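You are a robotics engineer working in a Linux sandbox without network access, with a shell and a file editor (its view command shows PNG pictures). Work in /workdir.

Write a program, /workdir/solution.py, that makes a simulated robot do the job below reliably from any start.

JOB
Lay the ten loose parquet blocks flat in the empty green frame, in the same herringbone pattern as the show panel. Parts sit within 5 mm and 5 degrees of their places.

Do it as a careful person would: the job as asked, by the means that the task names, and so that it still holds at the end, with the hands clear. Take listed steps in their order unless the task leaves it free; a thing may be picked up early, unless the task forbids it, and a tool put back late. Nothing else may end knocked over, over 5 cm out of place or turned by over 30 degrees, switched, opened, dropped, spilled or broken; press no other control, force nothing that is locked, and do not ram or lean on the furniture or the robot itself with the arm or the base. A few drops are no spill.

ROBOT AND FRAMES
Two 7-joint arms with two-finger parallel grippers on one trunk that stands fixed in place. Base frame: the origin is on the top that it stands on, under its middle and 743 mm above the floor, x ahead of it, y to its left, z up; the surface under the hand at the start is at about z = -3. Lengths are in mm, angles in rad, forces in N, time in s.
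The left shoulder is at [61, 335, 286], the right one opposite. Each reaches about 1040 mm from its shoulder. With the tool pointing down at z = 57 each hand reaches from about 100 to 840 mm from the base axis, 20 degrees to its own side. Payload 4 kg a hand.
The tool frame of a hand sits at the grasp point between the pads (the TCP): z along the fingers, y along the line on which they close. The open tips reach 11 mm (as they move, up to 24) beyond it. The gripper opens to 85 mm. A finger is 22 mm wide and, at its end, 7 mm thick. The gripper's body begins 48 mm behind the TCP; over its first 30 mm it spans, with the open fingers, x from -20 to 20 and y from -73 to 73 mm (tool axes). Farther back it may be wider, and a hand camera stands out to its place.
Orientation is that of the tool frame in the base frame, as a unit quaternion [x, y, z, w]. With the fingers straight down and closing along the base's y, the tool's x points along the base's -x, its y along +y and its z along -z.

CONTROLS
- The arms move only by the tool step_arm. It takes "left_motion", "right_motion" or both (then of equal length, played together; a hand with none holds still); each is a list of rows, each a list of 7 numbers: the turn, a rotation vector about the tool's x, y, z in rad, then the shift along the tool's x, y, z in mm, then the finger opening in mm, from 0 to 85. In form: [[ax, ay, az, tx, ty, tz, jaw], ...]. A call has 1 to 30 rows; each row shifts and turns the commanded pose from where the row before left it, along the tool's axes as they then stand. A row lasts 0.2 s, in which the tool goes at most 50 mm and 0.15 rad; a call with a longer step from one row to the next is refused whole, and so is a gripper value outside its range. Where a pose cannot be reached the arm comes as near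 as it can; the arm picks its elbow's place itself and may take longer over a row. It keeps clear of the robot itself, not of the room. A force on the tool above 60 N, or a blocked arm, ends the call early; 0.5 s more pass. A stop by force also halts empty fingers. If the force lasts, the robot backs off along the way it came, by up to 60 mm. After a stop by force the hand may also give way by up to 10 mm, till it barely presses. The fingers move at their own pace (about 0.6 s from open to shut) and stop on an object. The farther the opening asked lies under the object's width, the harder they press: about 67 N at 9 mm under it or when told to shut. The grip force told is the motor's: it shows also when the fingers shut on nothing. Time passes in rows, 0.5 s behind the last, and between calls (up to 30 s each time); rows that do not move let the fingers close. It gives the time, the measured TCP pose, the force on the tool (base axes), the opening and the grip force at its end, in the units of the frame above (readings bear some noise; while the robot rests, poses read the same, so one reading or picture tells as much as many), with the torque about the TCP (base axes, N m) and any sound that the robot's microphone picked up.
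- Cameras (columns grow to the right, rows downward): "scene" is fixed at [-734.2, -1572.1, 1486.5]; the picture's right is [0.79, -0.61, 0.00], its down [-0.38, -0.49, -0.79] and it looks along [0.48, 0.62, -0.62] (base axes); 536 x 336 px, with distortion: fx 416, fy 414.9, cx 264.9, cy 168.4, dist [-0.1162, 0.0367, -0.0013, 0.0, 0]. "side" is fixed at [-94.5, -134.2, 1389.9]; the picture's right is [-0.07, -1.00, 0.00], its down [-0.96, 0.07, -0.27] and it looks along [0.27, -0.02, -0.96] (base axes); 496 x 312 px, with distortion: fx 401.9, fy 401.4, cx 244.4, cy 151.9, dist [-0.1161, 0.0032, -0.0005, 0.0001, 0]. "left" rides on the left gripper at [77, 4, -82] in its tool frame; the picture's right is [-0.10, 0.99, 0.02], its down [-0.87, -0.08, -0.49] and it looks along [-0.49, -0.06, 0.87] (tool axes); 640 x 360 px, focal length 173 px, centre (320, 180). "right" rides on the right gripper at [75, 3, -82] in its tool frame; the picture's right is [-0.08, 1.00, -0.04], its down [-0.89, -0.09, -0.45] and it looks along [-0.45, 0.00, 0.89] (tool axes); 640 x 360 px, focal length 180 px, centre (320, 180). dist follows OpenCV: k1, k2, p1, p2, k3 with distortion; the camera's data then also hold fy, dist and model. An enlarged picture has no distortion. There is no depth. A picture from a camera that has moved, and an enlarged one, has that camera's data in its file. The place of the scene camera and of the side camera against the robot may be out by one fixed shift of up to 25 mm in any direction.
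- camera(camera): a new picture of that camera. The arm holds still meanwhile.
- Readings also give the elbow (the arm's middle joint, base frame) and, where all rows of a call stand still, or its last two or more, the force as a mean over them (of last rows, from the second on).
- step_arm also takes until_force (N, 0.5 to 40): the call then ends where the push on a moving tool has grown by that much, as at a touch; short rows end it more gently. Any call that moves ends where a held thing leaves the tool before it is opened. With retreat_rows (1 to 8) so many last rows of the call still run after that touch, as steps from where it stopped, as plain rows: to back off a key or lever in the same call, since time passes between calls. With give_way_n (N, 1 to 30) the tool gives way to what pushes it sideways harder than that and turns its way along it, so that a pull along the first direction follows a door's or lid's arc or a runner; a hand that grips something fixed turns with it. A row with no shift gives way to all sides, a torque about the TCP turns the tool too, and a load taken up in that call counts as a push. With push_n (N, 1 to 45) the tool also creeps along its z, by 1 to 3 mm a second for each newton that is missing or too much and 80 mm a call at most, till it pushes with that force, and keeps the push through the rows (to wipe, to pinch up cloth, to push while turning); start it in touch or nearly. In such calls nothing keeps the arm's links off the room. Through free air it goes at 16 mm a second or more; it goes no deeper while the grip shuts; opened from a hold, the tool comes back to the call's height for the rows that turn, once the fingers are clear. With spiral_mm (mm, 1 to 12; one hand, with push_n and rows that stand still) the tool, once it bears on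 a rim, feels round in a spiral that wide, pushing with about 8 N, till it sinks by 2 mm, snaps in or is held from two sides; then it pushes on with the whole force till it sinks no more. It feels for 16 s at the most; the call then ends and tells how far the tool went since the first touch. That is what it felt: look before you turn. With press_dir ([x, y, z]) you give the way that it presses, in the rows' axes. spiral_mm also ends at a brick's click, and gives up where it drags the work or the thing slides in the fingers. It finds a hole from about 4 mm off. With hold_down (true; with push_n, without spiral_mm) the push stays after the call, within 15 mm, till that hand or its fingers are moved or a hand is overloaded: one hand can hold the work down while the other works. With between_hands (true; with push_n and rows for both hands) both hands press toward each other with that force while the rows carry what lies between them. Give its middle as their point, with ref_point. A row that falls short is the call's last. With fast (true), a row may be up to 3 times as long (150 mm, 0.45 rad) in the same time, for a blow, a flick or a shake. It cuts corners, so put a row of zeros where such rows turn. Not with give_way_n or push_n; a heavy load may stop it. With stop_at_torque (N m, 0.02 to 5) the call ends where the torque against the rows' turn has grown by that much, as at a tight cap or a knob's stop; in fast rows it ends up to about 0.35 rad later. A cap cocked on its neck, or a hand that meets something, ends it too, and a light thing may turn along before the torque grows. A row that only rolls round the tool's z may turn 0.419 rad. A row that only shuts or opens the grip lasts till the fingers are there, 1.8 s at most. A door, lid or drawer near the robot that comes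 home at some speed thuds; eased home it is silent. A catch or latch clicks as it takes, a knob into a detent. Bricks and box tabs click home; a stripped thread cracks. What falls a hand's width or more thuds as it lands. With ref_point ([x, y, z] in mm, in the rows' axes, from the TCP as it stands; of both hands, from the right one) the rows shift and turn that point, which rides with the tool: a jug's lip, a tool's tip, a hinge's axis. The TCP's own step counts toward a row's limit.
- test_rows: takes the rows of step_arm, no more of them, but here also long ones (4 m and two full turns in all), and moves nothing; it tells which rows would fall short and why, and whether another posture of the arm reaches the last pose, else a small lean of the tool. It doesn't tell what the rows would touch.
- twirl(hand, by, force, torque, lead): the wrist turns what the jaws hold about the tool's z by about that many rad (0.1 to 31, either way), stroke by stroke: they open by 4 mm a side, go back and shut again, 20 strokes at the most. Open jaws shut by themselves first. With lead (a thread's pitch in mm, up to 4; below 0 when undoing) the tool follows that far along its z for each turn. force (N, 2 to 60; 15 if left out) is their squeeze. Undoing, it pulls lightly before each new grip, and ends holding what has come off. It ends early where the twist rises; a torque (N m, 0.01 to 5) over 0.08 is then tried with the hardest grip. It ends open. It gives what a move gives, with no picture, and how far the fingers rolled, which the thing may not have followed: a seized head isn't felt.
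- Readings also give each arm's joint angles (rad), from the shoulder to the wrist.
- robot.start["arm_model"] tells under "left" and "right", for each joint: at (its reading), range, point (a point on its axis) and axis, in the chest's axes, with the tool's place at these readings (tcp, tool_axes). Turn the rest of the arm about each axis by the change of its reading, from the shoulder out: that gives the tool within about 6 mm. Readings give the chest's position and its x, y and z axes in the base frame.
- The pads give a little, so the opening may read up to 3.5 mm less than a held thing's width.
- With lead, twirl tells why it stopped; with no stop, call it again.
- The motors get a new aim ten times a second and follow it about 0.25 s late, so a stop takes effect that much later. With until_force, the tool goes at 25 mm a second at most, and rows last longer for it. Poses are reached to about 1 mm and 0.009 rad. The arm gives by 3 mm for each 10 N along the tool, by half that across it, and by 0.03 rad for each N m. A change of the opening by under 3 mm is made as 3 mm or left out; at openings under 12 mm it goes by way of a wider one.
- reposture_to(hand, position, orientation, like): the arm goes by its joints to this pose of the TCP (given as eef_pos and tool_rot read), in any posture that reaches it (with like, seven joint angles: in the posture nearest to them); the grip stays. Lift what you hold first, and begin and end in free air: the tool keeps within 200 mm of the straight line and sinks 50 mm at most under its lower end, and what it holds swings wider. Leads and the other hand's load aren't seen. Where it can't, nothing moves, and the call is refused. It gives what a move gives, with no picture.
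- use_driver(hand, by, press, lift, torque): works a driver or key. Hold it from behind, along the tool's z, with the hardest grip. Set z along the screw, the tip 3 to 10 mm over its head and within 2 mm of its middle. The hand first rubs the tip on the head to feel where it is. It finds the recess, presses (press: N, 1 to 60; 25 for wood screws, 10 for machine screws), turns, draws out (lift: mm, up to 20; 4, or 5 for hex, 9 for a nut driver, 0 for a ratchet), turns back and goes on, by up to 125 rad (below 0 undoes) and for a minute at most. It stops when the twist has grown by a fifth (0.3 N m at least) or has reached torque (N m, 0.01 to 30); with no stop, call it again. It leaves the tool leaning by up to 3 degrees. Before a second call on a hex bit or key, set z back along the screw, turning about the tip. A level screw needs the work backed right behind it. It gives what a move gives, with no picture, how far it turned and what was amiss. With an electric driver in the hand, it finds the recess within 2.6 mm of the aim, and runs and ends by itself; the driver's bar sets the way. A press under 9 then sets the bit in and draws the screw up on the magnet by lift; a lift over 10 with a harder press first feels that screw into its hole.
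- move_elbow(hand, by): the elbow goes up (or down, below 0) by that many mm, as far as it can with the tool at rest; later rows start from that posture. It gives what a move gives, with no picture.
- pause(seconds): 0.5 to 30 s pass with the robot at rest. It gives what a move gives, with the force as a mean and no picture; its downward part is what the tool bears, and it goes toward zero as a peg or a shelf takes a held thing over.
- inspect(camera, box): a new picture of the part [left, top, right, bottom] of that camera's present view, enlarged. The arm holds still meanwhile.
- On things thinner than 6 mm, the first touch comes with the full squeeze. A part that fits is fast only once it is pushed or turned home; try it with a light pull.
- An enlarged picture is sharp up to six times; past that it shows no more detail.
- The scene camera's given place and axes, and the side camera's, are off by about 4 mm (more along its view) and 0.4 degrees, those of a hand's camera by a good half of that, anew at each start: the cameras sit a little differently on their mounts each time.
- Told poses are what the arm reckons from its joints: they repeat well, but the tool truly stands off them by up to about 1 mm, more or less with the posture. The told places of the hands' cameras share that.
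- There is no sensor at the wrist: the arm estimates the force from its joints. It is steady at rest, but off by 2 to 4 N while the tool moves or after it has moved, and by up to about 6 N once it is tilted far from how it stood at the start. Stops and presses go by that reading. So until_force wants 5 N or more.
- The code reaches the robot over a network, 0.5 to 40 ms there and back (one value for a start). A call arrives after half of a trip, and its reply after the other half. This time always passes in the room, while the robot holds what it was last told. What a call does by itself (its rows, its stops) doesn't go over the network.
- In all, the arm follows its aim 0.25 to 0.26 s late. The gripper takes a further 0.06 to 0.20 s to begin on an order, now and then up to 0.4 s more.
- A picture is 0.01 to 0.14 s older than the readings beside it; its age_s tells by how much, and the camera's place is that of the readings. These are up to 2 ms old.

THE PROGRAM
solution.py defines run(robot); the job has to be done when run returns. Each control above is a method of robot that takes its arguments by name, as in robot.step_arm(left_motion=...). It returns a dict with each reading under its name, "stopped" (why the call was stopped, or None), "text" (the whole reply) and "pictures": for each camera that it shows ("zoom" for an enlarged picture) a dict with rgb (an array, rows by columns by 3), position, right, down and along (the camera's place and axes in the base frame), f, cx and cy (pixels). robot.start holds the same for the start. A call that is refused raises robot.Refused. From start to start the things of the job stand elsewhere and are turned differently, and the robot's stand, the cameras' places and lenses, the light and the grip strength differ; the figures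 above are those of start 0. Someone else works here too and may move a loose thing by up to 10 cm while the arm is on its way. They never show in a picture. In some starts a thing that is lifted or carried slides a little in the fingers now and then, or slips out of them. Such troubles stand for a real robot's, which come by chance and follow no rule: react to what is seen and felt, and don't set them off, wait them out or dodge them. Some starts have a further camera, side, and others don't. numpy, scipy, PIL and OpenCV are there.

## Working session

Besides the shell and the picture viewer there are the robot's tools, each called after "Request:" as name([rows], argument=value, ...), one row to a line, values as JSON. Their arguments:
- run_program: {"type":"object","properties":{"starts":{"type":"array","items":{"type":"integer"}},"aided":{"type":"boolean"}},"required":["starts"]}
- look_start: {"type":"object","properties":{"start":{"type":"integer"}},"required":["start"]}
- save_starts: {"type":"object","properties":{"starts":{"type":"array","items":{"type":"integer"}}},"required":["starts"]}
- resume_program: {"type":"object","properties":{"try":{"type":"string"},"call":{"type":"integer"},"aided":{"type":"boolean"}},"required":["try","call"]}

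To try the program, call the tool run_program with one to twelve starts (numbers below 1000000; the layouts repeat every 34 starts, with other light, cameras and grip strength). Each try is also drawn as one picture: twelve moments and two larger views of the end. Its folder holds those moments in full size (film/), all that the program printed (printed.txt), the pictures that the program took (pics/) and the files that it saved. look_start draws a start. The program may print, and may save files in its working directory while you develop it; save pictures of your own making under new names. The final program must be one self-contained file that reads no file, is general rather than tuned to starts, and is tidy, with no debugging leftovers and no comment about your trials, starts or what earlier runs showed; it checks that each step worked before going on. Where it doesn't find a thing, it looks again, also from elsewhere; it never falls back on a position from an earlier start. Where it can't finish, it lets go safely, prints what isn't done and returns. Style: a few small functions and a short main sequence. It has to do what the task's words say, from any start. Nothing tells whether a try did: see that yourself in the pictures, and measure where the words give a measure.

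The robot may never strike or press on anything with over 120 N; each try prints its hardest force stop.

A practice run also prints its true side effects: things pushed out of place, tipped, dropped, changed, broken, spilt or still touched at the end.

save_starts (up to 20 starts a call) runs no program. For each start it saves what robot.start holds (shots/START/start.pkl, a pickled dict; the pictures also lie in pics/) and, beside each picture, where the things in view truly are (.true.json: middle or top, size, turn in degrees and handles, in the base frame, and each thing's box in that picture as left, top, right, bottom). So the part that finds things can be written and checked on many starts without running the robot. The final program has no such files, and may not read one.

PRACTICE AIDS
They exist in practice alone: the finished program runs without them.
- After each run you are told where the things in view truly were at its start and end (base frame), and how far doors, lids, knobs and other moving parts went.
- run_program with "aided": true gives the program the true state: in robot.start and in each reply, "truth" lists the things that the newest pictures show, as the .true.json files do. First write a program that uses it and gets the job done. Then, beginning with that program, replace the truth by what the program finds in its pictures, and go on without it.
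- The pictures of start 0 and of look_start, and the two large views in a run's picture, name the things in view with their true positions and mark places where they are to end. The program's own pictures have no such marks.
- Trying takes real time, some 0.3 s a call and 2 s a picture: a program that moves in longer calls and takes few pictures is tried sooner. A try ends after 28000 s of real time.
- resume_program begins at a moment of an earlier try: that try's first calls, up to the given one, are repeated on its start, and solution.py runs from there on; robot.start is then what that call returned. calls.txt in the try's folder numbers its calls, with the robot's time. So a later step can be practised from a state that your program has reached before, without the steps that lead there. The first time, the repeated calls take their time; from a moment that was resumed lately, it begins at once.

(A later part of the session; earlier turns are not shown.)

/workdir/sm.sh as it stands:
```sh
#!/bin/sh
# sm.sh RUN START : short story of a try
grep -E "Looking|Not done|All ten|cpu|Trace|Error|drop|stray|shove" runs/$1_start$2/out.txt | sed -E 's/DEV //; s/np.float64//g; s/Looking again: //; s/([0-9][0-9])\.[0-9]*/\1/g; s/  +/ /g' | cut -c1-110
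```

Request:
run_program(starts=[4,7,11,13,23,24,25,26,27,28,29,30], aided=true)

```text
start 4: the program ran to its end; ended at 763 s after 342 calls; force stops 0; side effects: none; picture: runs/013_start4/film.png
truly, at the start (base frame, mm): long smoked oak block middle [244.0, 583.0, 5.0], turned 110.0 degrees; long oak block middle [4.0, 453.0, 5.0], turned 45.0 degrees; long oak block middle [142.0, 560.0, 5.0], turned -61.0 degrees; short smoked oak block middle [237.0, -39.0, 5.0], turned -96.0 degrees; long oak block middle [153.0, -118.0, 5.0], turned -82.0 degrees; square smoked oak block middle [355.0, 46.0, 5.0], turned -50.0 degrees; square smoked oak block middle [90.0, 100.0, 5.0], turned -73.0 degrees; short smoked oak block middle [550.0, -67.0, 5.0], turned -48.0 degrees; long oak block middle [385.0, 610.0, 5.0], turned -111.0 degrees; long smoked oak block middle [421.0, -104.0, 5.0], turned 82.0 degrees; show panel middle [579.0, 271.0, 133.0], turned -91.0 degrees; parquet frame middle [277.0, 254.0, 7.0], turned -84.0 degrees; wax carton middle [578.0, 884.0, 58.0], turned -80.0 degrees
truly, at the end (base frame, mm): long smoked oak block middle [288.0, 376.0, 17.0], turned 6.0 degrees; long oak block middle [4.0, 453.0, 5.0], turned 45.0 degrees; long oak block middle [497.0, -82.0, 21.0], turned -137.0 degrees; short smoked oak block middle [237.0, -39.0, 5.0], turned -96.0 degrees; long oak block middle [197.0, 320.0, 17.0], turned -84.0 degrees; square smoked oak block middle [208.0, 224.0, 17.0], turned 9.0 degrees; square smoked oak block middle [90.0, 100.0, 5.0], turned -73.0 degrees; short smoked oak block middle [550.0, -66.0, 5.0], turned -49.0 degrees; long oak block middle [373.0, 476.0, 5.0], turned -173.0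 degrees; long smoked oak block middle [397.0, -103.0, 5.0], turned 81.0 degrees; wax carton middle [578.0, 884.0, 58.0], turned -80.0 degrees
CRASH

start 7: the program ran to its end; ended at 475 s after 294 calls; force stops 0; side effects: none; picture: runs/013_start7/film.png
truly, at the start (base frame, mm): long smoked oak block middle [360.0, -280.0, 10.0], turned -82.0 degrees; long oak block middle [446.0, -311.0, 10.0], turned -78.0 degrees; long oak block middle [220.0, 262.0, 10.0], turned 82.0 degrees; short smoked oak block middle [284.0, -397.0, 10.0], turned -142.0 degrees; long oak block middle [412.0, 289.0, 10.0], turned -94.0 degrees; square smoked oak block middle [-9.0, -199.0, 10.0], turned -153.0 degrees; square smoked oak block middle [568.0, -238.0, 10.0], turned 36.0 degrees; short smoked oak block middle [257.0, -245.0, 10.0], turned 161.0 degrees; long oak block middle [596.0, 282.0, 10.0], turned -116.0 degrees; long smoked oak block middle [88.0, 169.0, 10.0], turned -56.0 degrees; show panel middle [624.0, -14.0, 127.0], turned -91.0 degrees; parquet frame middle [289.0, -8.0, 13.0], turned -91.0 degrees
truly, at the end (base frame, mm): long smoked oak block middle [317.0, 121.0, 23.0], turned -1.0 degrees; long oak block middle [262.0, 20.0, 23.0], turned -91.0 degrees; long oak block middle [212.0, 71.0, 23.0], turned 89.0 degrees; short smoked oak block middle [341.0, 70.0, 23.0], turned -1.0 degrees; long oak block middle [313.0, -32.0, 23.0], turned -91.0 degrees; square smoked oak block middle [365.0, 18.0, 23.0], turned -1.0 degrees; square smoked oak block middle [211.0, -31.0, 23.0], turned 179.0 degrees; short smoked oak block middle [236.0, -82.0, 23.0], turned 179.0 degrees; long oak block middle [364.0, -86.0, 23.0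], turned -90.0 degrees; long smoked oak block middle [261.0, -136.0, 23.0], turned -1.0 degrees; parquet frame middle [289.0, -8.0, 13.0], turned -91.0 degrees; show panel middle [624.0, -14.0, 127.0], turned -91.0 degrees

start 11: the program ran to its end; ended at 620 s after 370 calls; force stops 0; side effects: none; picture: runs/013_start11/film.png
truly, at the start (base frame, mm): long smoked oak block middle [352.0, -276.0, 6.0], turned -154.0 degrees; long oak block middle [333.0, 343.0, 6.0], turned 75.0 degrees; long oak block middle [84.0, 121.0, 6.0], turned -86.0 degrees; short smoked oak block middle [499.0, -175.0, 6.0], turned 99.0 degrees; long oak block middle [490.0, 372.0, 6.0], turned -152.0 degrees; square smoked oak block middle [632.0, -233.0, 6.0], turned -91.0 degrees; square smoked oak block middle [171.0, -364.0, 6.0], turned -96.0 degrees; short smoked oak block middle [106.0, -59.0, 6.0], turned -84.0 degrees; long oak block middle [518.0, -364.0, 6.0], turned 11.0 degrees; long smoked oak block middle [206.0, 366.0, 6.0], turned 99.0 degrees; glide carton middle [700.0, -521.0, 25.0], turned -34.0 degrees; show panel middle [668.0, 44.0, 134.0], turned -87.0 degrees; parquet frame middle [357.0, 35.0, 8.0], turned -82.0 degrees
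truly, at the end (base frame, mm): long smoked oak block middle [350.0, -82.0, 18.0], turned -171.0 degrees; long oak block middle [435.0, -24.0, 18.0], turned 98.0 degrees; long oak block middle [277.0, 94.0, 18.0], turned -82.0 degrees; short smoked oak block middle [391.0, 111.0, 18.0], turned -172.0 degrees; long oak block middle [381.0, 17.0, 18.0], turned 98.0 degrees; square smoked oak block middle [290.0, 3.0, 18.0], turned 8.0 degrees; square smoked oak block middle [421.0, 70.0, 18.0], turned 8.0 degrees; short smoked oak block middle [320.0, -38.0, 18.0], turned 8.0 degrees; long oak block middle [329.0, 56.0, 18.0], turned 98.0 degrees; long smoked oak block middle [363.0, 153.0, 18.0], turned 8.0 degrees; parquet frame middle [356.0, 35.0, 8.0], turned -82.0 degrees

start 13: the program ran to its end; ended at 774 s after 446 calls; force stops 0; side effects: none; picture: runs/013_start13/film.png
truly, at the start (base frame, mm): long smoked oak block middle [83.0, 140.0, 5.0], turned -81.0 degrees; long oak block middle [251.0, 395.0, 5.0], turned -78.0 degrees; long oak block middle [378.0, -424.0, 5.0], turned -139.0 degrees; short smoked oak block middle [84.0, -195.0, 5.0], turned -64.0 degrees; long oak block middle [619.0, -285.0, 5.0], turned -97.0 degrees; square smoked oak block middle [187.0, -323.0, 5.0], turned 138.0 degrees; square smoked oak block middle [511.0, -171.0, 5.0], turned 144.0 degrees; short smoked oak block middle [331.0, -214.0, 5.0], turned -83.0 degrees; long oak block middle [473.0, 240.0, 5.0], turned -99.0 degrees; long smoked oak block middle [356.0, 451.0, 5.0], turned -164.0 degrees; show panel middle [652.0, 103.0, 132.0], turned -83.0 degrees; parquet frame middle [312.0, 44.0, 7.0], turned -84.0 degrees; glide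 carton middle [701.0, -503.0, 41.0], turned -54.0 degrees
truly, at the end (base frame, mm): long smoked oak block middle [300.0, -78.0, 17.0], turned -174.0 degrees; long oak block middle [337.0, 25.0, 17.0], turned 96.0 degrees; long oak block middle [284.0, 67.0, 17.0], turned -84.0 degrees; short smoked oak block middle [271.0, -31.0, 17.0], turned 6.0 degrees; long oak block middle [231.0, 110.0, 17.0], turned -84.0 degrees; square smoked oak block middle [379.0, 78.0, 17.0], turned -174.0 degrees; square smoked oak block middle [241.0, 14.0, 17.0], turned -174.0 degrees; short smoked oak block middle [351.0, 123.0, 17.0], turned 6.0 degrees; long oak block middle [392.0, -19.0, 17.0], turned -84.0 degrees; long smoked oak block middle [324.0, 168.0, 17.0], turned -174.0 degrees; parquet frame middle [312.0, 44.0, 7.0], turned -84.0 degrees

start 23: the program ran to its end; ended at 464 s after 293 calls; force stops 0; side effects: none; picture: runs/013_start23/film.png
truly, at the start (base frame, mm): long smoked oak block middle [40.0, 183.0, 9.0], turned 71.0 degrees; long oak block middle [309.0, -137.0, 9.0], turned -175.0 degrees; long oak block middle [349.0, 419.0, 9.0], turned -71.0 degrees; short smoked oak block middle [100.0, -193.0, 9.0], turned -25.0 degrees; long oak block middle [306.0, -360.0, 9.0], turned -46.0 degrees; square smoked oak block middle [252.0, -237.0, 9.0], turned 7.0 degrees; square smoked oak block middle [510.0, -314.0, 9.0], turned 9.0 degrees; short smoked oak block middle [517.0, 424.0, 9.0], turned -43.0 degrees; long oak block middle [211.0, 443.0, 9.0], turned 83.0 degrees; long smoked oak block middle [476.0, -205.0, 9.0], turned 15.0 degrees; show panel middle [632.0, 127.0, 140.0], turned -90.0 degrees; parquet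 frame middle [331.0, 107.0, 11.0], turned -86.0 degrees
truly, at the end (base frame, mm): long smoked oak block middle [314.0, -14.0, 21.0], turned 4.0 degrees; long oak block middle [254.0, 176.0, 21.0], turned -86.0 degrees; long oak block middle [304.0, 131.0, 21.0], turned -86.0 degrees; short smoked oak block middle [287.0, 34.0, 21.0], turned 4.0 degrees; long oak block middle [355.0, 87.0, 21.0], turned -86.0 degrees; square smoked oak block middle [260.0, 80.0, 21.0], turned 4.0 degrees; square smoked oak block middle [400.0, 138.0, 21.0], turned 4.0 degrees; short smoked oak block middle [373.0, 184.0, 21.0], turned 4.0 degrees; long oak block middle [407.0, 41.0, 21.0], turned 94.0 degrees; long smoked oak block middle [346.0, 230.0, 21.0], turned 4.0 degrees; parquet frame middle [331.0, 107.0, 11.0], turned -86.0 degrees; show panel middle [632.0, 127.0, 140.0], turned -90.0 degrees

start 24: the program ran to its end; ended at 514 s after 317 calls; force stops 0; side effects: none; picture: runs/013_start24/film.png
truly, at the start (base frame, mm): long smoked oak block middle [826.0, 5.0, 2.0], turned 74.0 degrees; long oak block middle [33.0, -101.0, 2.0], turned 4.0 degrees; long oak block middle [373.0, -206.0, 2.0], turned 1.0 degrees; short smoked oak block middle [788.0, -338.0, 2.0], turned 59.0 degrees; long oak block middle [684.0, -295.0, 2.0], turned 93.0 degrees; square smoked oak block middle [722.0, -63.0, 2.0], turned -40.0 degrees; square smoked oak block middle [582.0, 134.0, 2.0], turned 85.0 degrees; short smoked oak block middle [730.0, 67.0, 2.0], turned -53.0 degrees; long oak block middle [180.0, 222.0, 2.0], turned 8.0 degrees; long smoked oak block middle [142.0, 50.0, 2.0], turned -9.0 degrees; show panel middle [460.0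, 291.0, 121.0], turned -3.0 degrees; parquet frame middle [457.0, -40.0, 4.0], turned -5.0 degrees
truly, at the end (base frame, mm): long smoked oak block middle [578.0, -77.0, 14.0], turned 84.0 degrees; long oak block middle [538.0, 27.0, 14.0], turned -5.0 degrees; long oak block middle [428.0, -64.0, 14.0], turned -5.0 degrees; short smoked oak block middle [386.0, 16.0, 14.0], turned 85.0 degrees; long oak block middle [375.0, -108.0, 14.0], turned 175.0 degrees; square smoked oak block middle [473.0, -117.0, 14.0], turned -95.0 degrees; square smoked oak block middle [437.0, 35.0, 14.0], turned 85.0 degrees; short smoked oak block middle [524.0, -97.0, 14.0], turned -95.0 degrees; long oak block middle [482.0, -19.0, 14.0], turned -5.0 degrees; long smoked oak block middle [334.0, -3.0, 14.0], turned -95.0 degrees; parquet frame middle [457.0, -40.0, 4.0], turned -5.0 degrees

start 25: the program ran to its end; ended at 557 s after 340 calls; force stops 0; side effects: none; picture: runs/013_start25/film.png
truly, at the start (base frame, mm): long smoked oak block middle [170.0, 448.0, 2.0], turned -28.0 degrees; long oak block middle [477.0, -4.0, 2.0], turned 95.0 degrees; long oak block middle [421.0, -167.0, 2.0], turned 180.0 degrees; short smoked oak block middle [217.0, -154.0, 2.0], turned -94.0 degrees; long oak block middle [306.0, 404.0, 2.0], turned -90.0 degrees; square smoked oak block middle [356.0, -361.0, 2.0], turned 130.0 degrees; square smoked oak block middle [525.0, -273.0, 2.0], turned 56.0 degrees; short smoked oak block middle [98.0, -183.0, 2.0], turned -70.0 degrees; long oak block middle [518.0, 392.0, 2.0], turned -13.0 degrees; long smoked oak block middle [56.0, 186.0, 2.0], turned 130.0 degrees; parquet frame middle [296.0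, 94.0, 4.0], turned -83.0 degrees; show panel middle [628.0, 132.0, 129.0], turned -83.0 degrees; wax carton middle [590.0, 727.0, 49.0], turned -79.0 degrees
truly, at the end (base frame, mm): long smoked oak block middle [285.0, -29.0, 14.0], turned 6.0 degrees; long oak block middle [376.0, 32.0, 14.0], turned 97.0 degrees; long oak block middle [267.0, 116.0, 14.0], turned -83.0 degrees; short smoked oak block middle [335.0, 173.0, 14.0], turned 7.0 degrees; long oak block middle [321.0, 74.0, 14.0], turned -83.0 degrees; square smoked oak block middle [363.0, 128.0, 14.0], turned -173.0 degrees; square smoked oak block middle [225.0, 62.0, 14.0], turned -173.0 degrees; short smoked oak block middle [255.0, 18.0, 14.0], turned 7.0 degrees; long oak block middle [214.0, 159.0, 14.0], turned 97.0 degrees; long smoked oak block middle [306.0, 218.0, 14.0], turned -173.0 degrees

start 26: the program ran to its end; ended at 822 s after 467 calls; force stops 0; side effects: none; picture: runs/013_start26/film.png
truly, at the start (base frame, mm): long smoked oak block middle [542.0, 289.0, 6.0], turned -46.0 degrees; long oak block middle [532.0, -355.0, 6.0], turned 115.0 degrees; long oak block middle [373.0, 257.0, 6.0], turned -70.0 degrees; short smoked oak block middle [398.0, -268.0, 6.0], turned 114.0 degrees; long oak block middle [185.0, 277.0, 6.0], turned -101.0 degrees; square smoked oak block middle [14.0, -113.0, 6.0], turned -155.0 degrees; square smoked oak block middle [466.0, -153.0, 6.0], turned 110.0 degrees; short smoked oak block middle [243.0, -279.0, 6.0], turned 53.0 degrees; long oak block middle [315.0, -458.0, 6.0], turned 143.0 degrees; long smoked oak block middle [480.0, 85.0, 6.0], turned -79.0 degrees; show panel middle [643.0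, -19.0, 126.0], turned -87.0 degrees; parquet frame middle [304.0, -12.0, 8.0], turned -89.0 degrees
truly, at the end (base frame, mm): long smoked oak block middle [326.0, 107.0, 18.0], turned -179.0 degrees; long oak block middle [231.0, 59.0, 18.0], turned 91.0 degrees; long oak block middle [279.0, 13.0, 18.0], turned -89.0 degrees; short smoked oak block middle [349.0, 61.0, 18.0], turned -179.0 degrees; long oak block middle [376.0, -81.0, 18.0], turned -90.0 degrees; square smoked oak block middle [233.0, -35.0, 18.0], turned -179.0 degrees; square smoked oak block middle [372.0, 14.0, 18.0], turned -179.0 degrees; short smoked oak block middle [257.0, -82.0, 18.0], turned 1.0 degrees; long oak block middle [326.0, -33.0, 18.0], turned -89.0 degrees; long smoked oak block middle [281.0, -129.0, 18.0], turned -179.0 degrees; parquet frame middle [304.0, -12.0, 8.0], turned -89.0 degrees

start 27: the program ran to its end; ended at 489 s after 312 calls; force stops 0; side effects: none; picture: runs/013_start27/film.png
truly, at the start (base frame, mm): long smoked oak block middle [231.0, 36.0, 4.0], turned 101.0 degrees; long oak block middle [278.0, -509.0, 4.0], turned -1.0 degrees; long oak block middle [113.0, 2.0, 4.0], turned 65.0 degrees; short smoked oak block middle [409.0, -508.0, 4.0], turned 98.0 degrees; long oak block middle [369.0, -15.0, 4.0], turned -69.0 degrees; square smoked oak block middle [526.0, -538.0, 4.0], turned 153.0 degrees; square smoked oak block middle [133.0, -693.0, 4.0], turned 120.0 degrees; short smoked oak block middle [64.0, -575.0, 4.0], turned 40.0 degrees; long oak block middle [423.0, -673.0, 4.0], turned -88.0 degrees; long smoked oak block middle [582.0, 17.0, 4.0], turned -120.0 degrees; show panel middle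 [603.0, -299.0, 128.0], turned -80.0 degrees; parquet frame middle [315.0, -282.0, 6.0], turned -90.0 degrees; wax carton middle [677.0, 315.0, 57.0], turned -86.0 degrees
truly, at the end (base frame, mm): long smoked oak block middle [336.0, -165.0, 16.0], turned 0.0 degrees; long oak block middle [244.0, -212.0, 16.0], turned 90.0 degrees; long oak block middle [385.0, -349.0, 16.0], turned 90.0 degrees; short smoked oak block middle [360.0, -211.0, 16.0], turned -180.0 degrees; long oak block middle [290.0, -258.0, 16.0], turned -90.0 degrees; square smoked oak block middle [245.0, -305.0, 16.0], turned -180.0 degrees; square smoked oak block middle [384.0, -257.0, 16.0], turned -180.0 degrees; short smoked oak block middle [268.0, -351.0, 16.0], turned -180.0 degrees; long oak block middle [337.0, -304.0, 16.0], turned -90.0 degrees; long smoked oak block middle [292.0, -397.0, 16.0], turned -179.0 degrees

start 28: the program ran to its end; ended at 553 s after 334 calls; force stops 0; side effects: none; picture: runs/013_start28/film.png
truly, at the start (base frame, mm): long smoked oak block middle [207.0, -72.0, 1.0], turned 51.0 degrees; long oak block middle [376.0, -138.0, 1.0], turned -13.0 degrees; long oak block middle [450.0, 474.0, 1.0], turned -137.0 degrees; short smoked oak block middle [321.0, 543.0, 1.0], turned -133.0 degrees; long oak block middle [505.0, 409.0, 1.0], turned -134.0 degrees; square smoked oak block middle [-14.0, 131.0, 1.0], turned -167.0 degrees; square smoked oak block middle [242.0, -269.0, 1.0], turned -134.0 degrees; short smoked oak block middle [181.0, 18.0, 1.0], turned -129.0 degrees; long oak block middle [734.0, 259.0, 1.0], turned -57.0 degrees; long smoked oak block middle [102.0, -114.0, 1.0], turned 110.0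 degrees; show panel middle [574.0, 57.0, 125.0], turned -134.0 degrees; parquet frame middle [353.0, 191.0, 3.0], turned -129.0 degrees
truly, at the end (base frame, mm): long smoked oak block middle [447.0, 270.0, 13.0], turned 141.0 degrees; long oak block middle [350.0, 227.0, 13.0], turned -129.0 degrees; long oak block middle [357.0, 160.0, 13.0], turned -129.0 degrees; short smoked oak block middle [272.0, 167.0, 13.0], turned 141.0 degrees; long oak block middle [342.0, 293.0, 13.0], turned -129.0 degrees; square smoked oak block middle [283.0, 219.0, 13.0], turned 141.0 degrees; square smoked oak block middle [424.0, 168.0, 13.0], turned 141.0 degrees; short smoked oak block middle [435.0, 219.0, 13.0], turned 141.0 degrees; long oak block middle [365.0, 93.0, 13.0], turned -129.0 degrees; long smoked oak block middle [261.0, 115.0, 13.0], turned 141.0 degrees; show panel middle [574.0, 57.0, 125.0], turned -134.0 degrees

start 29: the program ran to its end; ended at 1037 s after 559 calls; force stops 0; side effects: none; picture: runs/013_start29/film.png
truly, at the start (base frame, mm): long smoked oak block middle [369.0, -295.0, 5.0], turned -102.0 degrees; long oak block middle [170.0, 357.0, 5.0], turned 78.0 degrees; long oak block middle [468.0, 90.0, 5.0], turned 97.0 degrees; short smoked oak block middle [38.0, -189.0, 5.0], turned -50.0 degrees; long oak block middle [316.0, 300.0, 5.0], turned -116.0 degrees; square smoked oak block middle [207.0, -257.0, 5.0], turned -49.0 degrees; square smoked oak block middle [430.0, -356.0, 5.0], turned 4.0 degrees; short smoked oak block middle [277.0, -425.0, 5.0], turned 111.0 degrees; long oak block middle [557.0, 248.0, 5.0], turned -179.0 degrees; long smoked oak block middle [535.0, -325.0, 5.0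], turned -99.0 degrees; show panel middle [626.0, -23.0, 138.0], turned -91.0 degrees; parquet frame middle [291.0, -16.0, 7.0], turned -91.0 degrees
truly, at the end (base frame, mm): long smoked oak block middle [263.0, -142.0, 18.0], turned 179.0 degrees; long oak block middle [315.0, -40.0, 18.0], turned -91.0 degrees; long oak block middle [364.0, -92.0, 18.0], turned 89.0 degrees; short smoked oak block middle [342.0, 61.0, 18.0], turned -1.0 degrees; long oak block middle [216.0, 62.0, 18.0], turned -91.0 degrees; square smoked oak block middle [214.0, -38.0, 18.0], turned -1.0 degrees; square smoked oak block middle [367.0, 10.0, 18.0], turned -1.0 degrees; short smoked oak block middle [238.0, -89.0, 18.0], turned 179.0 degrees; long oak block middle [265.0, 11.0, 18.0], turned 89.0 degrees; long smoked oak block middle [318.0, 111.0, 18.0], turned -1.0 degrees; show panel middle [626.0, -23.0, 138.0], turned -91.0 degrees; parquet frame middle [291.0, -16.0, 7.0], turned -91.0 degrees

start 30: the program ran to its end; ended at 756 s after 463 calls; force stops 0; side effects: none; picture: runs/013_start30/film.png
truly, at the start (base frame, mm): long smoked oak block middle [711.0, -114.0, 5.0], turned -169.0 degrees; long oak block middle [142.0, -202.0, 5.0], turned 116.0 degrees; long oak block middle [713.0, 199.0, 5.0], turned -116.0 degrees; short smoked oak block middle [351.0, -185.0, 5.0], turned -19.0 degrees; long oak block middle [149.0, -68.0, 5.0], turned -170.0 degrees; square smoked oak block middle [31.0, 103.0, 5.0], turned -107.0 degrees; square smoked oak block middle [235.0, -179.0, 5.0], turned -179.0 degrees; short smoked oak block middle [676.0, -306.0, 5.0], turned -82.0 degrees; long oak block middle [199.0, 75.0, 5.0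], turned 8.0 degrees; long smoked oak block middle [744.0, 42.0, 5.0], turned -3.0 degrees; show panel middle [426.0, -353.0, 133.0], turned 175.0 degrees; parquet frame middle [453.0, -19.0, 7.0], turned 175.0 degrees
truly, at the end (base frame, mm): long smoked oak block middle [574.0, -53.0, 17.0], turned -95.0 degrees; long oak block middle [429.0, -40.0, 17.0], turned 175.0 degrees; long oak block middle [377.0, -85.0, 17.0], turned 175.0 degrees; short smoked oak block middle [524.0, -73.0, 17.0], turned 85.0 degrees; long oak block middle [481.0, 4.0, 17.0], turned 175.0 degrees; square smoked oak block middle [474.0, -94.0, 17.0], turned -95.0 degrees; square smoked oak block middle [436.0, 56.0, 17.0], turned 85.0 degrees; short smoked oak block middle [386.0, 36.0, 17.0], turned -95.0 degrees; long oak block middle [533.0, 48.0, 17.0], turned -5.0 degrees; long smoked oak block middle [335.0, 16.0, 17.0], turned -95.0 degrees; show panel middle [426.0, -353.0, 133.0], turned 175.0 degrees; parquet frame middle [453.0, -19.0, 7.0], turned 175.0 degrees
```

```bash
cd /workdir && tail -40 runs/013_start4/out.txt && ./sm.sh 013 4
```

```text
    find_blocks(site, get_bearings(site, attempt))
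    ~~~~~~~~~~~^^^^^^^^^^^^^^^^^^^^^^^^^^^^^^^^^^^
  File "solution.py", line 1192, in find_blocks
    close = without_panel(site, list(look_at(site, spot)))
                                ~~~~^^^^^^^^^^^^^^^^^^^^^
  File "solution.py", line 1151, in look_at
    yield site.study(arm)
          ~~~~~~~~~~^^^^^
  File "solution.py", line 824, in study
    view.sort_pixels()
    ~~~~~~~~~~~~~~~~^^
  File "solution.py", line 214, in sort_pixels
    red, green, blue = np.moveaxis(np.log(self.rgb / self.table_colour() + 0.04), -1, 0)
                                                     ~~~~~~~~~~~~~~~~~^^
  File "solution.py", line 210, in table_colour
    return np.median(colours[blueness >= np.percentile(blueness, 85) - 0.08], 0)
                                         ~~~~~~~~~~~~~^^^^^^^^^^^^^^
    return _quantile_unchecked(
        a, q, axis, out, overwrite_input, method, keepdims, weights)
    return _ureduce(a,
                    func=_quantile_ureduce_func,
    ...<5 lines>...
                    overwrite_input=overwrite_input,
                    method=method)
    r = func(a, **kwargs)
    result = _quantile(arr,
                       quantiles=q,
    ...<2 lines>...
                       out=out,
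                       weights=wgt)
    slices_having_nans = np.isnan(arr[-1, ...])
                                  ~~~^^^^^^^^^
IndexError: index -1 is out of bounds for axis 0 with size 0

[342] cpu 148
[34] stray [ 19 473] 4 [0.99, 0.85] 0.99 (3, True) False [ 4.55 452 4.32] [-0.01 -0.02]
[54] a block slipped out of the left hand
[85] a block is not where it was
[143] a block slipped out of the left hand
[235] the right arm refused: it found no way there; nothing moved
[283] a block slipped out of the right hand
[306] stray [497 -66] 4 [1.0, 0.75, 0.6, 0.42] 1.0 (3, True) False [496 -81 21] [ 0.22 -0.02]
[306] stray [497 -66] 4 [0.76, 0.4] 0.0 (2, False) False [400 -79 5.53] [0.01 0.01]
[315] stray [401 420 ] 4 [0.75, 0.45] 0.45 (2, False) True [320 381 52] [-0.03 0.15]
[326] stray [ 715 -178] 4 [0.38, 0.43] 0.0 (2, False) False [ 798 -115 -3.62] [-0.14 0.2 ]
[334] stray [574 -91] 4 [0.61, 0.55] 0.61 (2, False) False [547 -99 5.19] [0.03 0.09]
[342] Traceback (most recent call last):
IndexError: index -1 is out of bounds for axis 0 with size 0
[342] cpu 148
```

```bash
cd /workdir && wc -l src/*.py && cat src/a_head.py src/c_arm.py
```

```text
  140 src/a_head.py
  401 src/b_view.py
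  185 src/c_arm.py
  195 src/d_site.py
  207 src/e_plan.py
  365 src/f_work.py
   52 src/z_dev.py
 1545 total
"""Lay the loose parquet blocks in the green frame, in the pattern of the show panel.

Lengths are in mm, angles in rad, poses are 4 x 4 matrices in the base frame.
"""
from collections import Counter
from contextlib import suppress
from dataclasses import dataclass, replace
from functools import partial
from itertools import product

import cv2
import numpy as np
from numpy.linalg import inv, norm
from scipy import ndimage
from scipy.optimize import least_squares
from scipy.sparse.csgraph import dijkstra
from scipy.spatial.transform import Rotation

# Proportions of the parquet set; its scale is measured.
PITCH, JOINT, THICKNESS = 48.0, 0.8, 22.0
COLUMNS, ROWS = 6, 4
RIM_OUTER, RIM_INNER = np.array([162.2, 114.2]), np.array([144.2, 96.2])
FLOOR_HEIGHT, RIM_HEIGHT = 12.0, 26.0
PANEL_TILT, PANEL_FACE, PANEL_FOOT = 1.085, (0.0, -42.5, 134.0), (180.0, 105.0)

GREEN, WARM, BRIGHT = (-1, 2, -1), (1, 0, -1), (0.4, 0.4, 0.4)
RANDOM = np.random.default_rng(0)


class Setback(Exception):
    """A step did not work out."""


# ---------------------------------------------------------------- geometry

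def pose(position=(0, 0, 0), rotvec=(0, 0, 0)):
    """Pose from a position and a rotation vector; both may be stacks."""
    position, rotvec = np.broadcast_arrays(np.array(position, float), np.array(rotvec, float))
    stack = position.shape[:-1]
    result = np.tile(np.eye(4), stack + (1, 1))
    result[..., :3, :3] = Rotation.from_rotvec(rotvec.reshape(-1, 3).copy()).as_matrix().reshape(stack + (3, 3))
    result[..., :3, 3] = position
    return result


def level(x=0.0, y=0.0, z=0.0, yaw=0.0):
    """Pose that is turned about z only."""
    x, y, z, yaw = np.broadcast_arrays(x, y, z, yaw)
    return pose(np.stack([x, y, z], -1), np.stack([0 * yaw, 0 * yaw, yaw], -1))


def nudge(values):
    """Pose from six numbers: a shift and a rotation vector."""
    return pose(values[..., :3], values[..., 3:6])


def moved(poses, points):
    return points @ np.swapaxes(poses[..., :3, :3], -1, -2) + poses[..., None, :3, 3]


def rotvec_of(poses):
    return Rotation.from_matrix(poses[..., :3, :3]).as_rotvec()


def yaw_of(placed):
    return np.arctan2(placed[1, 0], placed[0, 0])


def lattice(*axes):
    return np.array(list(product(*axes)), float)


def outline(half, z, count):
    """Points round a level rectangle, so many a side, and the outward direction at each."""
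    steps = (np.arange(count) + 0.5) / count * 2 - 1
    unit = np.vstack([lattice(steps, (-1, 1), [0]), lattice((-1, 1), steps, [0])])
    return unit * (half[0], half[1], 0) + (0, 0, z), np.trunc(unit)


@dataclass(eq=False)
class Box:
    pose: np.ndarray
    half: np.ndarray
    tint, bevel = GREEN, 0.0

    @property
    def centre(self):
        return self.pose[:3, 3]

    def carried_by(self, base):
        return replace(self, pose=base @ self.pose)

    def points(self, count=2):
        return moved(self.pose, lattice(*[np.linspace(-1, 1, count)] * 3) * self.half)

    def bounds(self):
        return self.points().min(0), self.points().max(0)

    def distance(self, points):
        """Signed distance of the points from the surface."""
        beyond = np.abs((points - self.centre) @ self.pose[:3, :3]) - self.half
        return norm(np.maximum(beyond, 0), axis=-1) + np.minimum(beyond.max(-1), 0)


class Rod:
    """A cylinder with round ends."""

    def __init__(self, start, end, radius):
        self.start, self.span, self.radius = np.array(start, float), np.subtract(end, start), radius

    def points(self, count=2):
        around = lattice(*[(-1, -0.4, 0.4, 1)] * 3)
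        around *= self.radius / norm(around, axis=1, keepdims=True)
        return np.vstack([self.start + share * self.span + around for share in np.linspace(0, 1, count)])

    def distance(self, points):
        share = np.clip((points - self.start) @ self.span / (self.span @ self.span), 0, 1)
        return norm(points - self.start - share[..., None] * self.span, axis=-1) - self.radius


@dataclass(eq=False)
class Block(Box):
    """A block, or its place in the pattern. Its x runs along the grain."""
    cells: int
    oak: bool
    tint, bevel = WARM, 1.0

    @property
    def kind(self):
        return self.cells, bool(self.oak)

    @property
    def on_edge(self):
        return self.half[2] > self.half[1]


def block_half(cells, scale):
    return np.array([cells * PITCH - JOINT, PITCH - JOINT, THICKNESS]) * scale / 2


# ---------------------------------------------------------------- the arms

DOWN = np.diag([-1.0, 1.0, -1.0, 1.0])
TIP_RADIUS = 3.5


def fingertips(opening):
    """The middles of the four rounded corners at the fingers' ends, in the tool frame."""
    side = opening / 2 + TIP_RADIUS
    return lattice((-7.5, 7.5), (-side, side), [tip_reach(opening) - TIP_RADIUS])


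def tip_height(tools, opening):
    """Height of the fingers' lowest point."""
    return moved(tools, fingertips(opening))[..., 2].min(-1) - TIP_RADIUS


class Arm:
    """One arm: its kinematics, its shape and its commands."""

    def __init__(self, robot, name):
        self.robot, self.name, self.reading = robot, name, robot.start
        model = robot.start["arm_model"][name]
        chest = np.array(robot.start["chest position"])
        self.limits = np.array(model["range"]).T + [[0.05], [-0.05]]
        self.limits[0, 3] = 0.25
        self.pivots, self.axes = chest + model["point"], np.array(model["axis"])
        self.tool = pose(chest + model["tcp"], Rotation.from_matrix(np.transpose(model["tool_axes"])).as_rotvec())
        self.tool, self.pivots, self.axes = self.forward(-np.array(model["at"]))
        self.shoulder = self.pivots[1]
        self.aim, self.jaw, self.mount_error, self.held = self.pose, min(self.opening, 85.0), np.eye(4), None
        self.camera = inv(self.pose) @ camera_pose(robot.start["pictures"][name])

    @property
    def pose(self):
        turn = Rotation.from_quat(self.reading[self.name + "_tool_rot"])
        return pose(self.reading[self.name + "_eef_pos"], turn.as_rotvec())

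    @property
    def joints(self):
        return np.array(self.reading[self.name + "_joint angles"])

    @property
    def opening(self):
        return self.reading[self.name + "_opening"]

    def forward(self, joints):
        """Tool pose, joint pivots and joint axes for one posture or a stack of them."""
        chain, pivots, axes = pose(np.zeros(joints.shape[:-1] + (3,))), [], []
        for k, (pivot, axis) in enumerate(zip(self.pivots, self.axes)):
            pivots.append(chain[..., :3, :3] @ pivot + chain[..., :3, 3])
            axes.append(chain[..., :3, :3] @ axis)
            chain = chain @ pose(pivot, joints[..., k, None] * axis) @ pose(-pivot)
        return chain @ self.tool, np.stack(pivots, -2), np.stack(axes, -2)

    def postures(self, tools, swing):
        """Elbow-up postures for these tool poses with the third joint at swing, and which of them exist."""
        wrists = (tools @ inv(self.tool) @ np.append(self.pivots[5], 1))[:, :3]
        heading = np.arctan2(*(wrists - self.shoulder).T[1::-1])
        joints = np.zeros((len(tools), 7))
        joints[:, 0], joints[:, 1], joints[:, 2], joints[:, 3] = heading * np.sign(self.axes[0, 2]), 0.6, swing, 1.6
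        free = [0, 1, 3]
        for _ in range(9):
            _, pivots, axes = self.forward(joints)
            slopes = np.cross(axes[:, free], pivots[:, 5:6] - pivots[:, free])
            step = np.linalg.solve(slopes @ slopes.transpose(0, 2, 1) + 50 * np.eye(3),
                                   slopes @ (wrists - pivots[:, 5])[..., None])[..., 0]
            joints[:, free] += step / np.maximum(1, 2 * np.abs(step).max(1, keepdims=True))
        straight, pivots, _ = self.forward(joints)
        turn = self.tool @ inv(straight) @ tools @ inv(self.tool)
        twist = np.arctan(turn[:, 1, 2] / (turn[:, 0, 2] + 1e-12))
        turn = level(yaw=-twist) @ turn
        joints[:, 4] = twist * np.sign(self.axes[4, 2])
        joints[:, 5] = np.arctan2(turn[:, 0, 2], turn[:, 2, 2])
        joints[:, 6] = np.arctan2(turn[:, 1, 0], turn[:, 1, 1]) * np.sign(self.axes[6, 2])
        within = ((joints > self.limits[0]) & (joints < self.limits[1])).all(1)
        return joints, within & (norm(wrists - pivots[:, 5], axis=1) < 1)

    def hand_balls(self, opening):
        """The hand as balls (x, y, z, radius) in the tool frame."""
        gap, tip = opening / 2, tip_reach(opening)
        one_side = np.vstack([lattice((-7.5, 0, 7.5), [gap + 3.5], (tip - 3.5, tip - 13, tip - 23), [4.5]),
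                              [(0, gap + 10, tip - 44, 20), (0, gap / 2 + 36, -44, 25), (0, 42, -70, 30),
                               (52, 28, -158, 32)]])
        camera = (self.camera @ (0, 0, -12, 1))[:3]
        middle = [(*camera, 29), (0, 0, -75, 30), (0, 0, -112, 46), (0, 0, -165, 52), (0, 0, -215, 54),
                  (0, 0, -265, 58)]
        return np.vstack([one_side, one_side * (1, -1, 1, 1), middle])

    def balls(self, joints, opening, held):
        """Centres and radii of balls that fill the arm, the hand and what it holds, for a stack of postures."""
        tools, pivots, _ = self.forward(joints)
        hand = self.hand_balls(opening)
        if held:
            rims = np.vstack([outline(held.half, z, 8)[0] for z in (-held.half[2], held.half[2])])
            hand = np.vstack([hand, np.c_[moved(held.pose, rims), np.zeros(len(rims))]])
        links = [pivots[:, 3] + share * (pivots[:, end] - pivots[:, 3])
                 for end, shares in ((1, (0.2, 0.4, 0.6)), (5, (0, 0.2, 0.4, 0.6, 0.8, 1))) for share in shares]
        centres = np.concatenate([moved(tools, hand[:, :3]), np.stack(links, 1)], 1)
        return centres, np.r_[hand[:, 3], np.full(len(links), 60)]

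    def rods(self):
        """Upper arm, forearm and hand as they stand now."""
        tool, pivots, _ = self.forward(self.joints)
        return [Rod(pivots[1], pivots[3], 56), Rod(pivots[3], pivots[5], 56), Rod(pivots[5], tool[:3, 3], 85)]

    def base(self):
        """The column that the arm stands on, and its foot plate."""
        x, y = self.pivots[0, :2]
        return [Rod((x, y, 0), (x, y, self.shoulder[2]), 50), Box(level(x, y, 0), np.array([50, 50, 6]))]

    def rows(self, target, stride=35.0, twist=0.14):
        """Rows of step_arm that take the tool straight to this pose."""
        change = inv(self.aim) @ target
        turn, shift = rotvec_of(change), change[:3, 3]
        count = min(int(max(norm(shift) / stride, norm(turn) / twist)) + 1, 30)
        rows = [np.r_[turn / count, shift @ pose(rotvec=turn * k / count)[:3, :3] / count, self.jaw]
                for k in range(count)]
        return {self.name + "_motion": np.round(rows, 6).tolist()}

    def command(self, control, target, **arguments):
        """Run one control and tell whether it ran to its end."""
        try:
            self.reading = control(**arguments)
        except self.robot.Refused as refusal:
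            raise Setback(f"the {self.name} arm refused: {refusal}") from refusal
        arrived = not self.reading["stopped"]
        self.aim = target if arrived else self.pose
        if self.held and self.opening < self.jaw + 5:
            self.held = None
            raise Setback(f"a block slipped out of the {self.name} hand")
        return arrived

    def can_reach(self, target):
        return "every row is in reach" in self.robot.test_rows(**self.rows(target))["text"]

    def move(self, target, **pace):
        if not self.command(self.robot.step_arm, target, **self.rows(target, **pace)):
            raise Setback(f"the {self.name} arm was stopped: {self.reading['stopped']}")

    def feel(self, target, force=6.0, stride=1.5):
        """Move slowly toward the target and tell whether something was touched on the way."""
        way = (target - self.aim)[:3, 3]
        if self.command(self.robot.step_arm, target, **self.rows(target, stride), until_force=force):
            return False
        self.aim = pose(way * ((self.pose - target)[:3, 3] @ way) / (way @ way)) @ target
        return True

    def wipe(self, target, force):
        """Move slowly toward the target while pressing down on what the fingertips touch."""
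        self.command(self.robot.step_arm, target, **self.rows(target, 2), push_n=force,
                     press_dir=(-self.aim[2, :3]).tolist())
        self.aim = self.pose

    def rise(self, height):
        self.move(level(z=height) @ self.aim)

    def set_jaw(self, opening):
        self.jaw = float(opening)
        self.move(self.aim)

    def take_posture(self, joints):
        tool = self.forward(joints)[0]
        if not self.command(self.robot.reposture_to, tool, hand=self.name, position=tool[:3, 3].tolist(),
                            orientation=Rotation.from_matrix(tool[:3, :3]).as_quat().tolist(), like=joints.tolist()):
            raise Setback(f"the {self.name} arm was stopped: {self.reading['stopped']}")

    def lift_camera(self, height):
        """Correct the camera's seat, so that what it sees now comes out higher by this much."""
        camera = self.pose @ self.camera
        self.mount_error = inv(camera) @ level(z=height) @ camera @ self.mount_error

    def look(self):
        return View(self.robot.camera(camera=self.name)["pictures"][self.name], self)

    def look_closer(self, view, box):
        """An enlarged view of a box that the present view shows."""
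        size = np.array(view.clear.shape[::-1])
        pixels = np.clip(view.project(box.points()), 0, size)
        extent = size * np.clip(((np.ptp(pixels, axis=0) + 24) / size).max(), 1 / 6, 1)
        corner = np.clip((pixels.min(0) + pixels.max(0) - extent) / 2, 0, size - extent)
        reply = self.robot.inspect(camera=self.name, box=np.r_[corner, corner + extent].round().tolist())
        return View(reply["pictures"]["zoom"], self)
```

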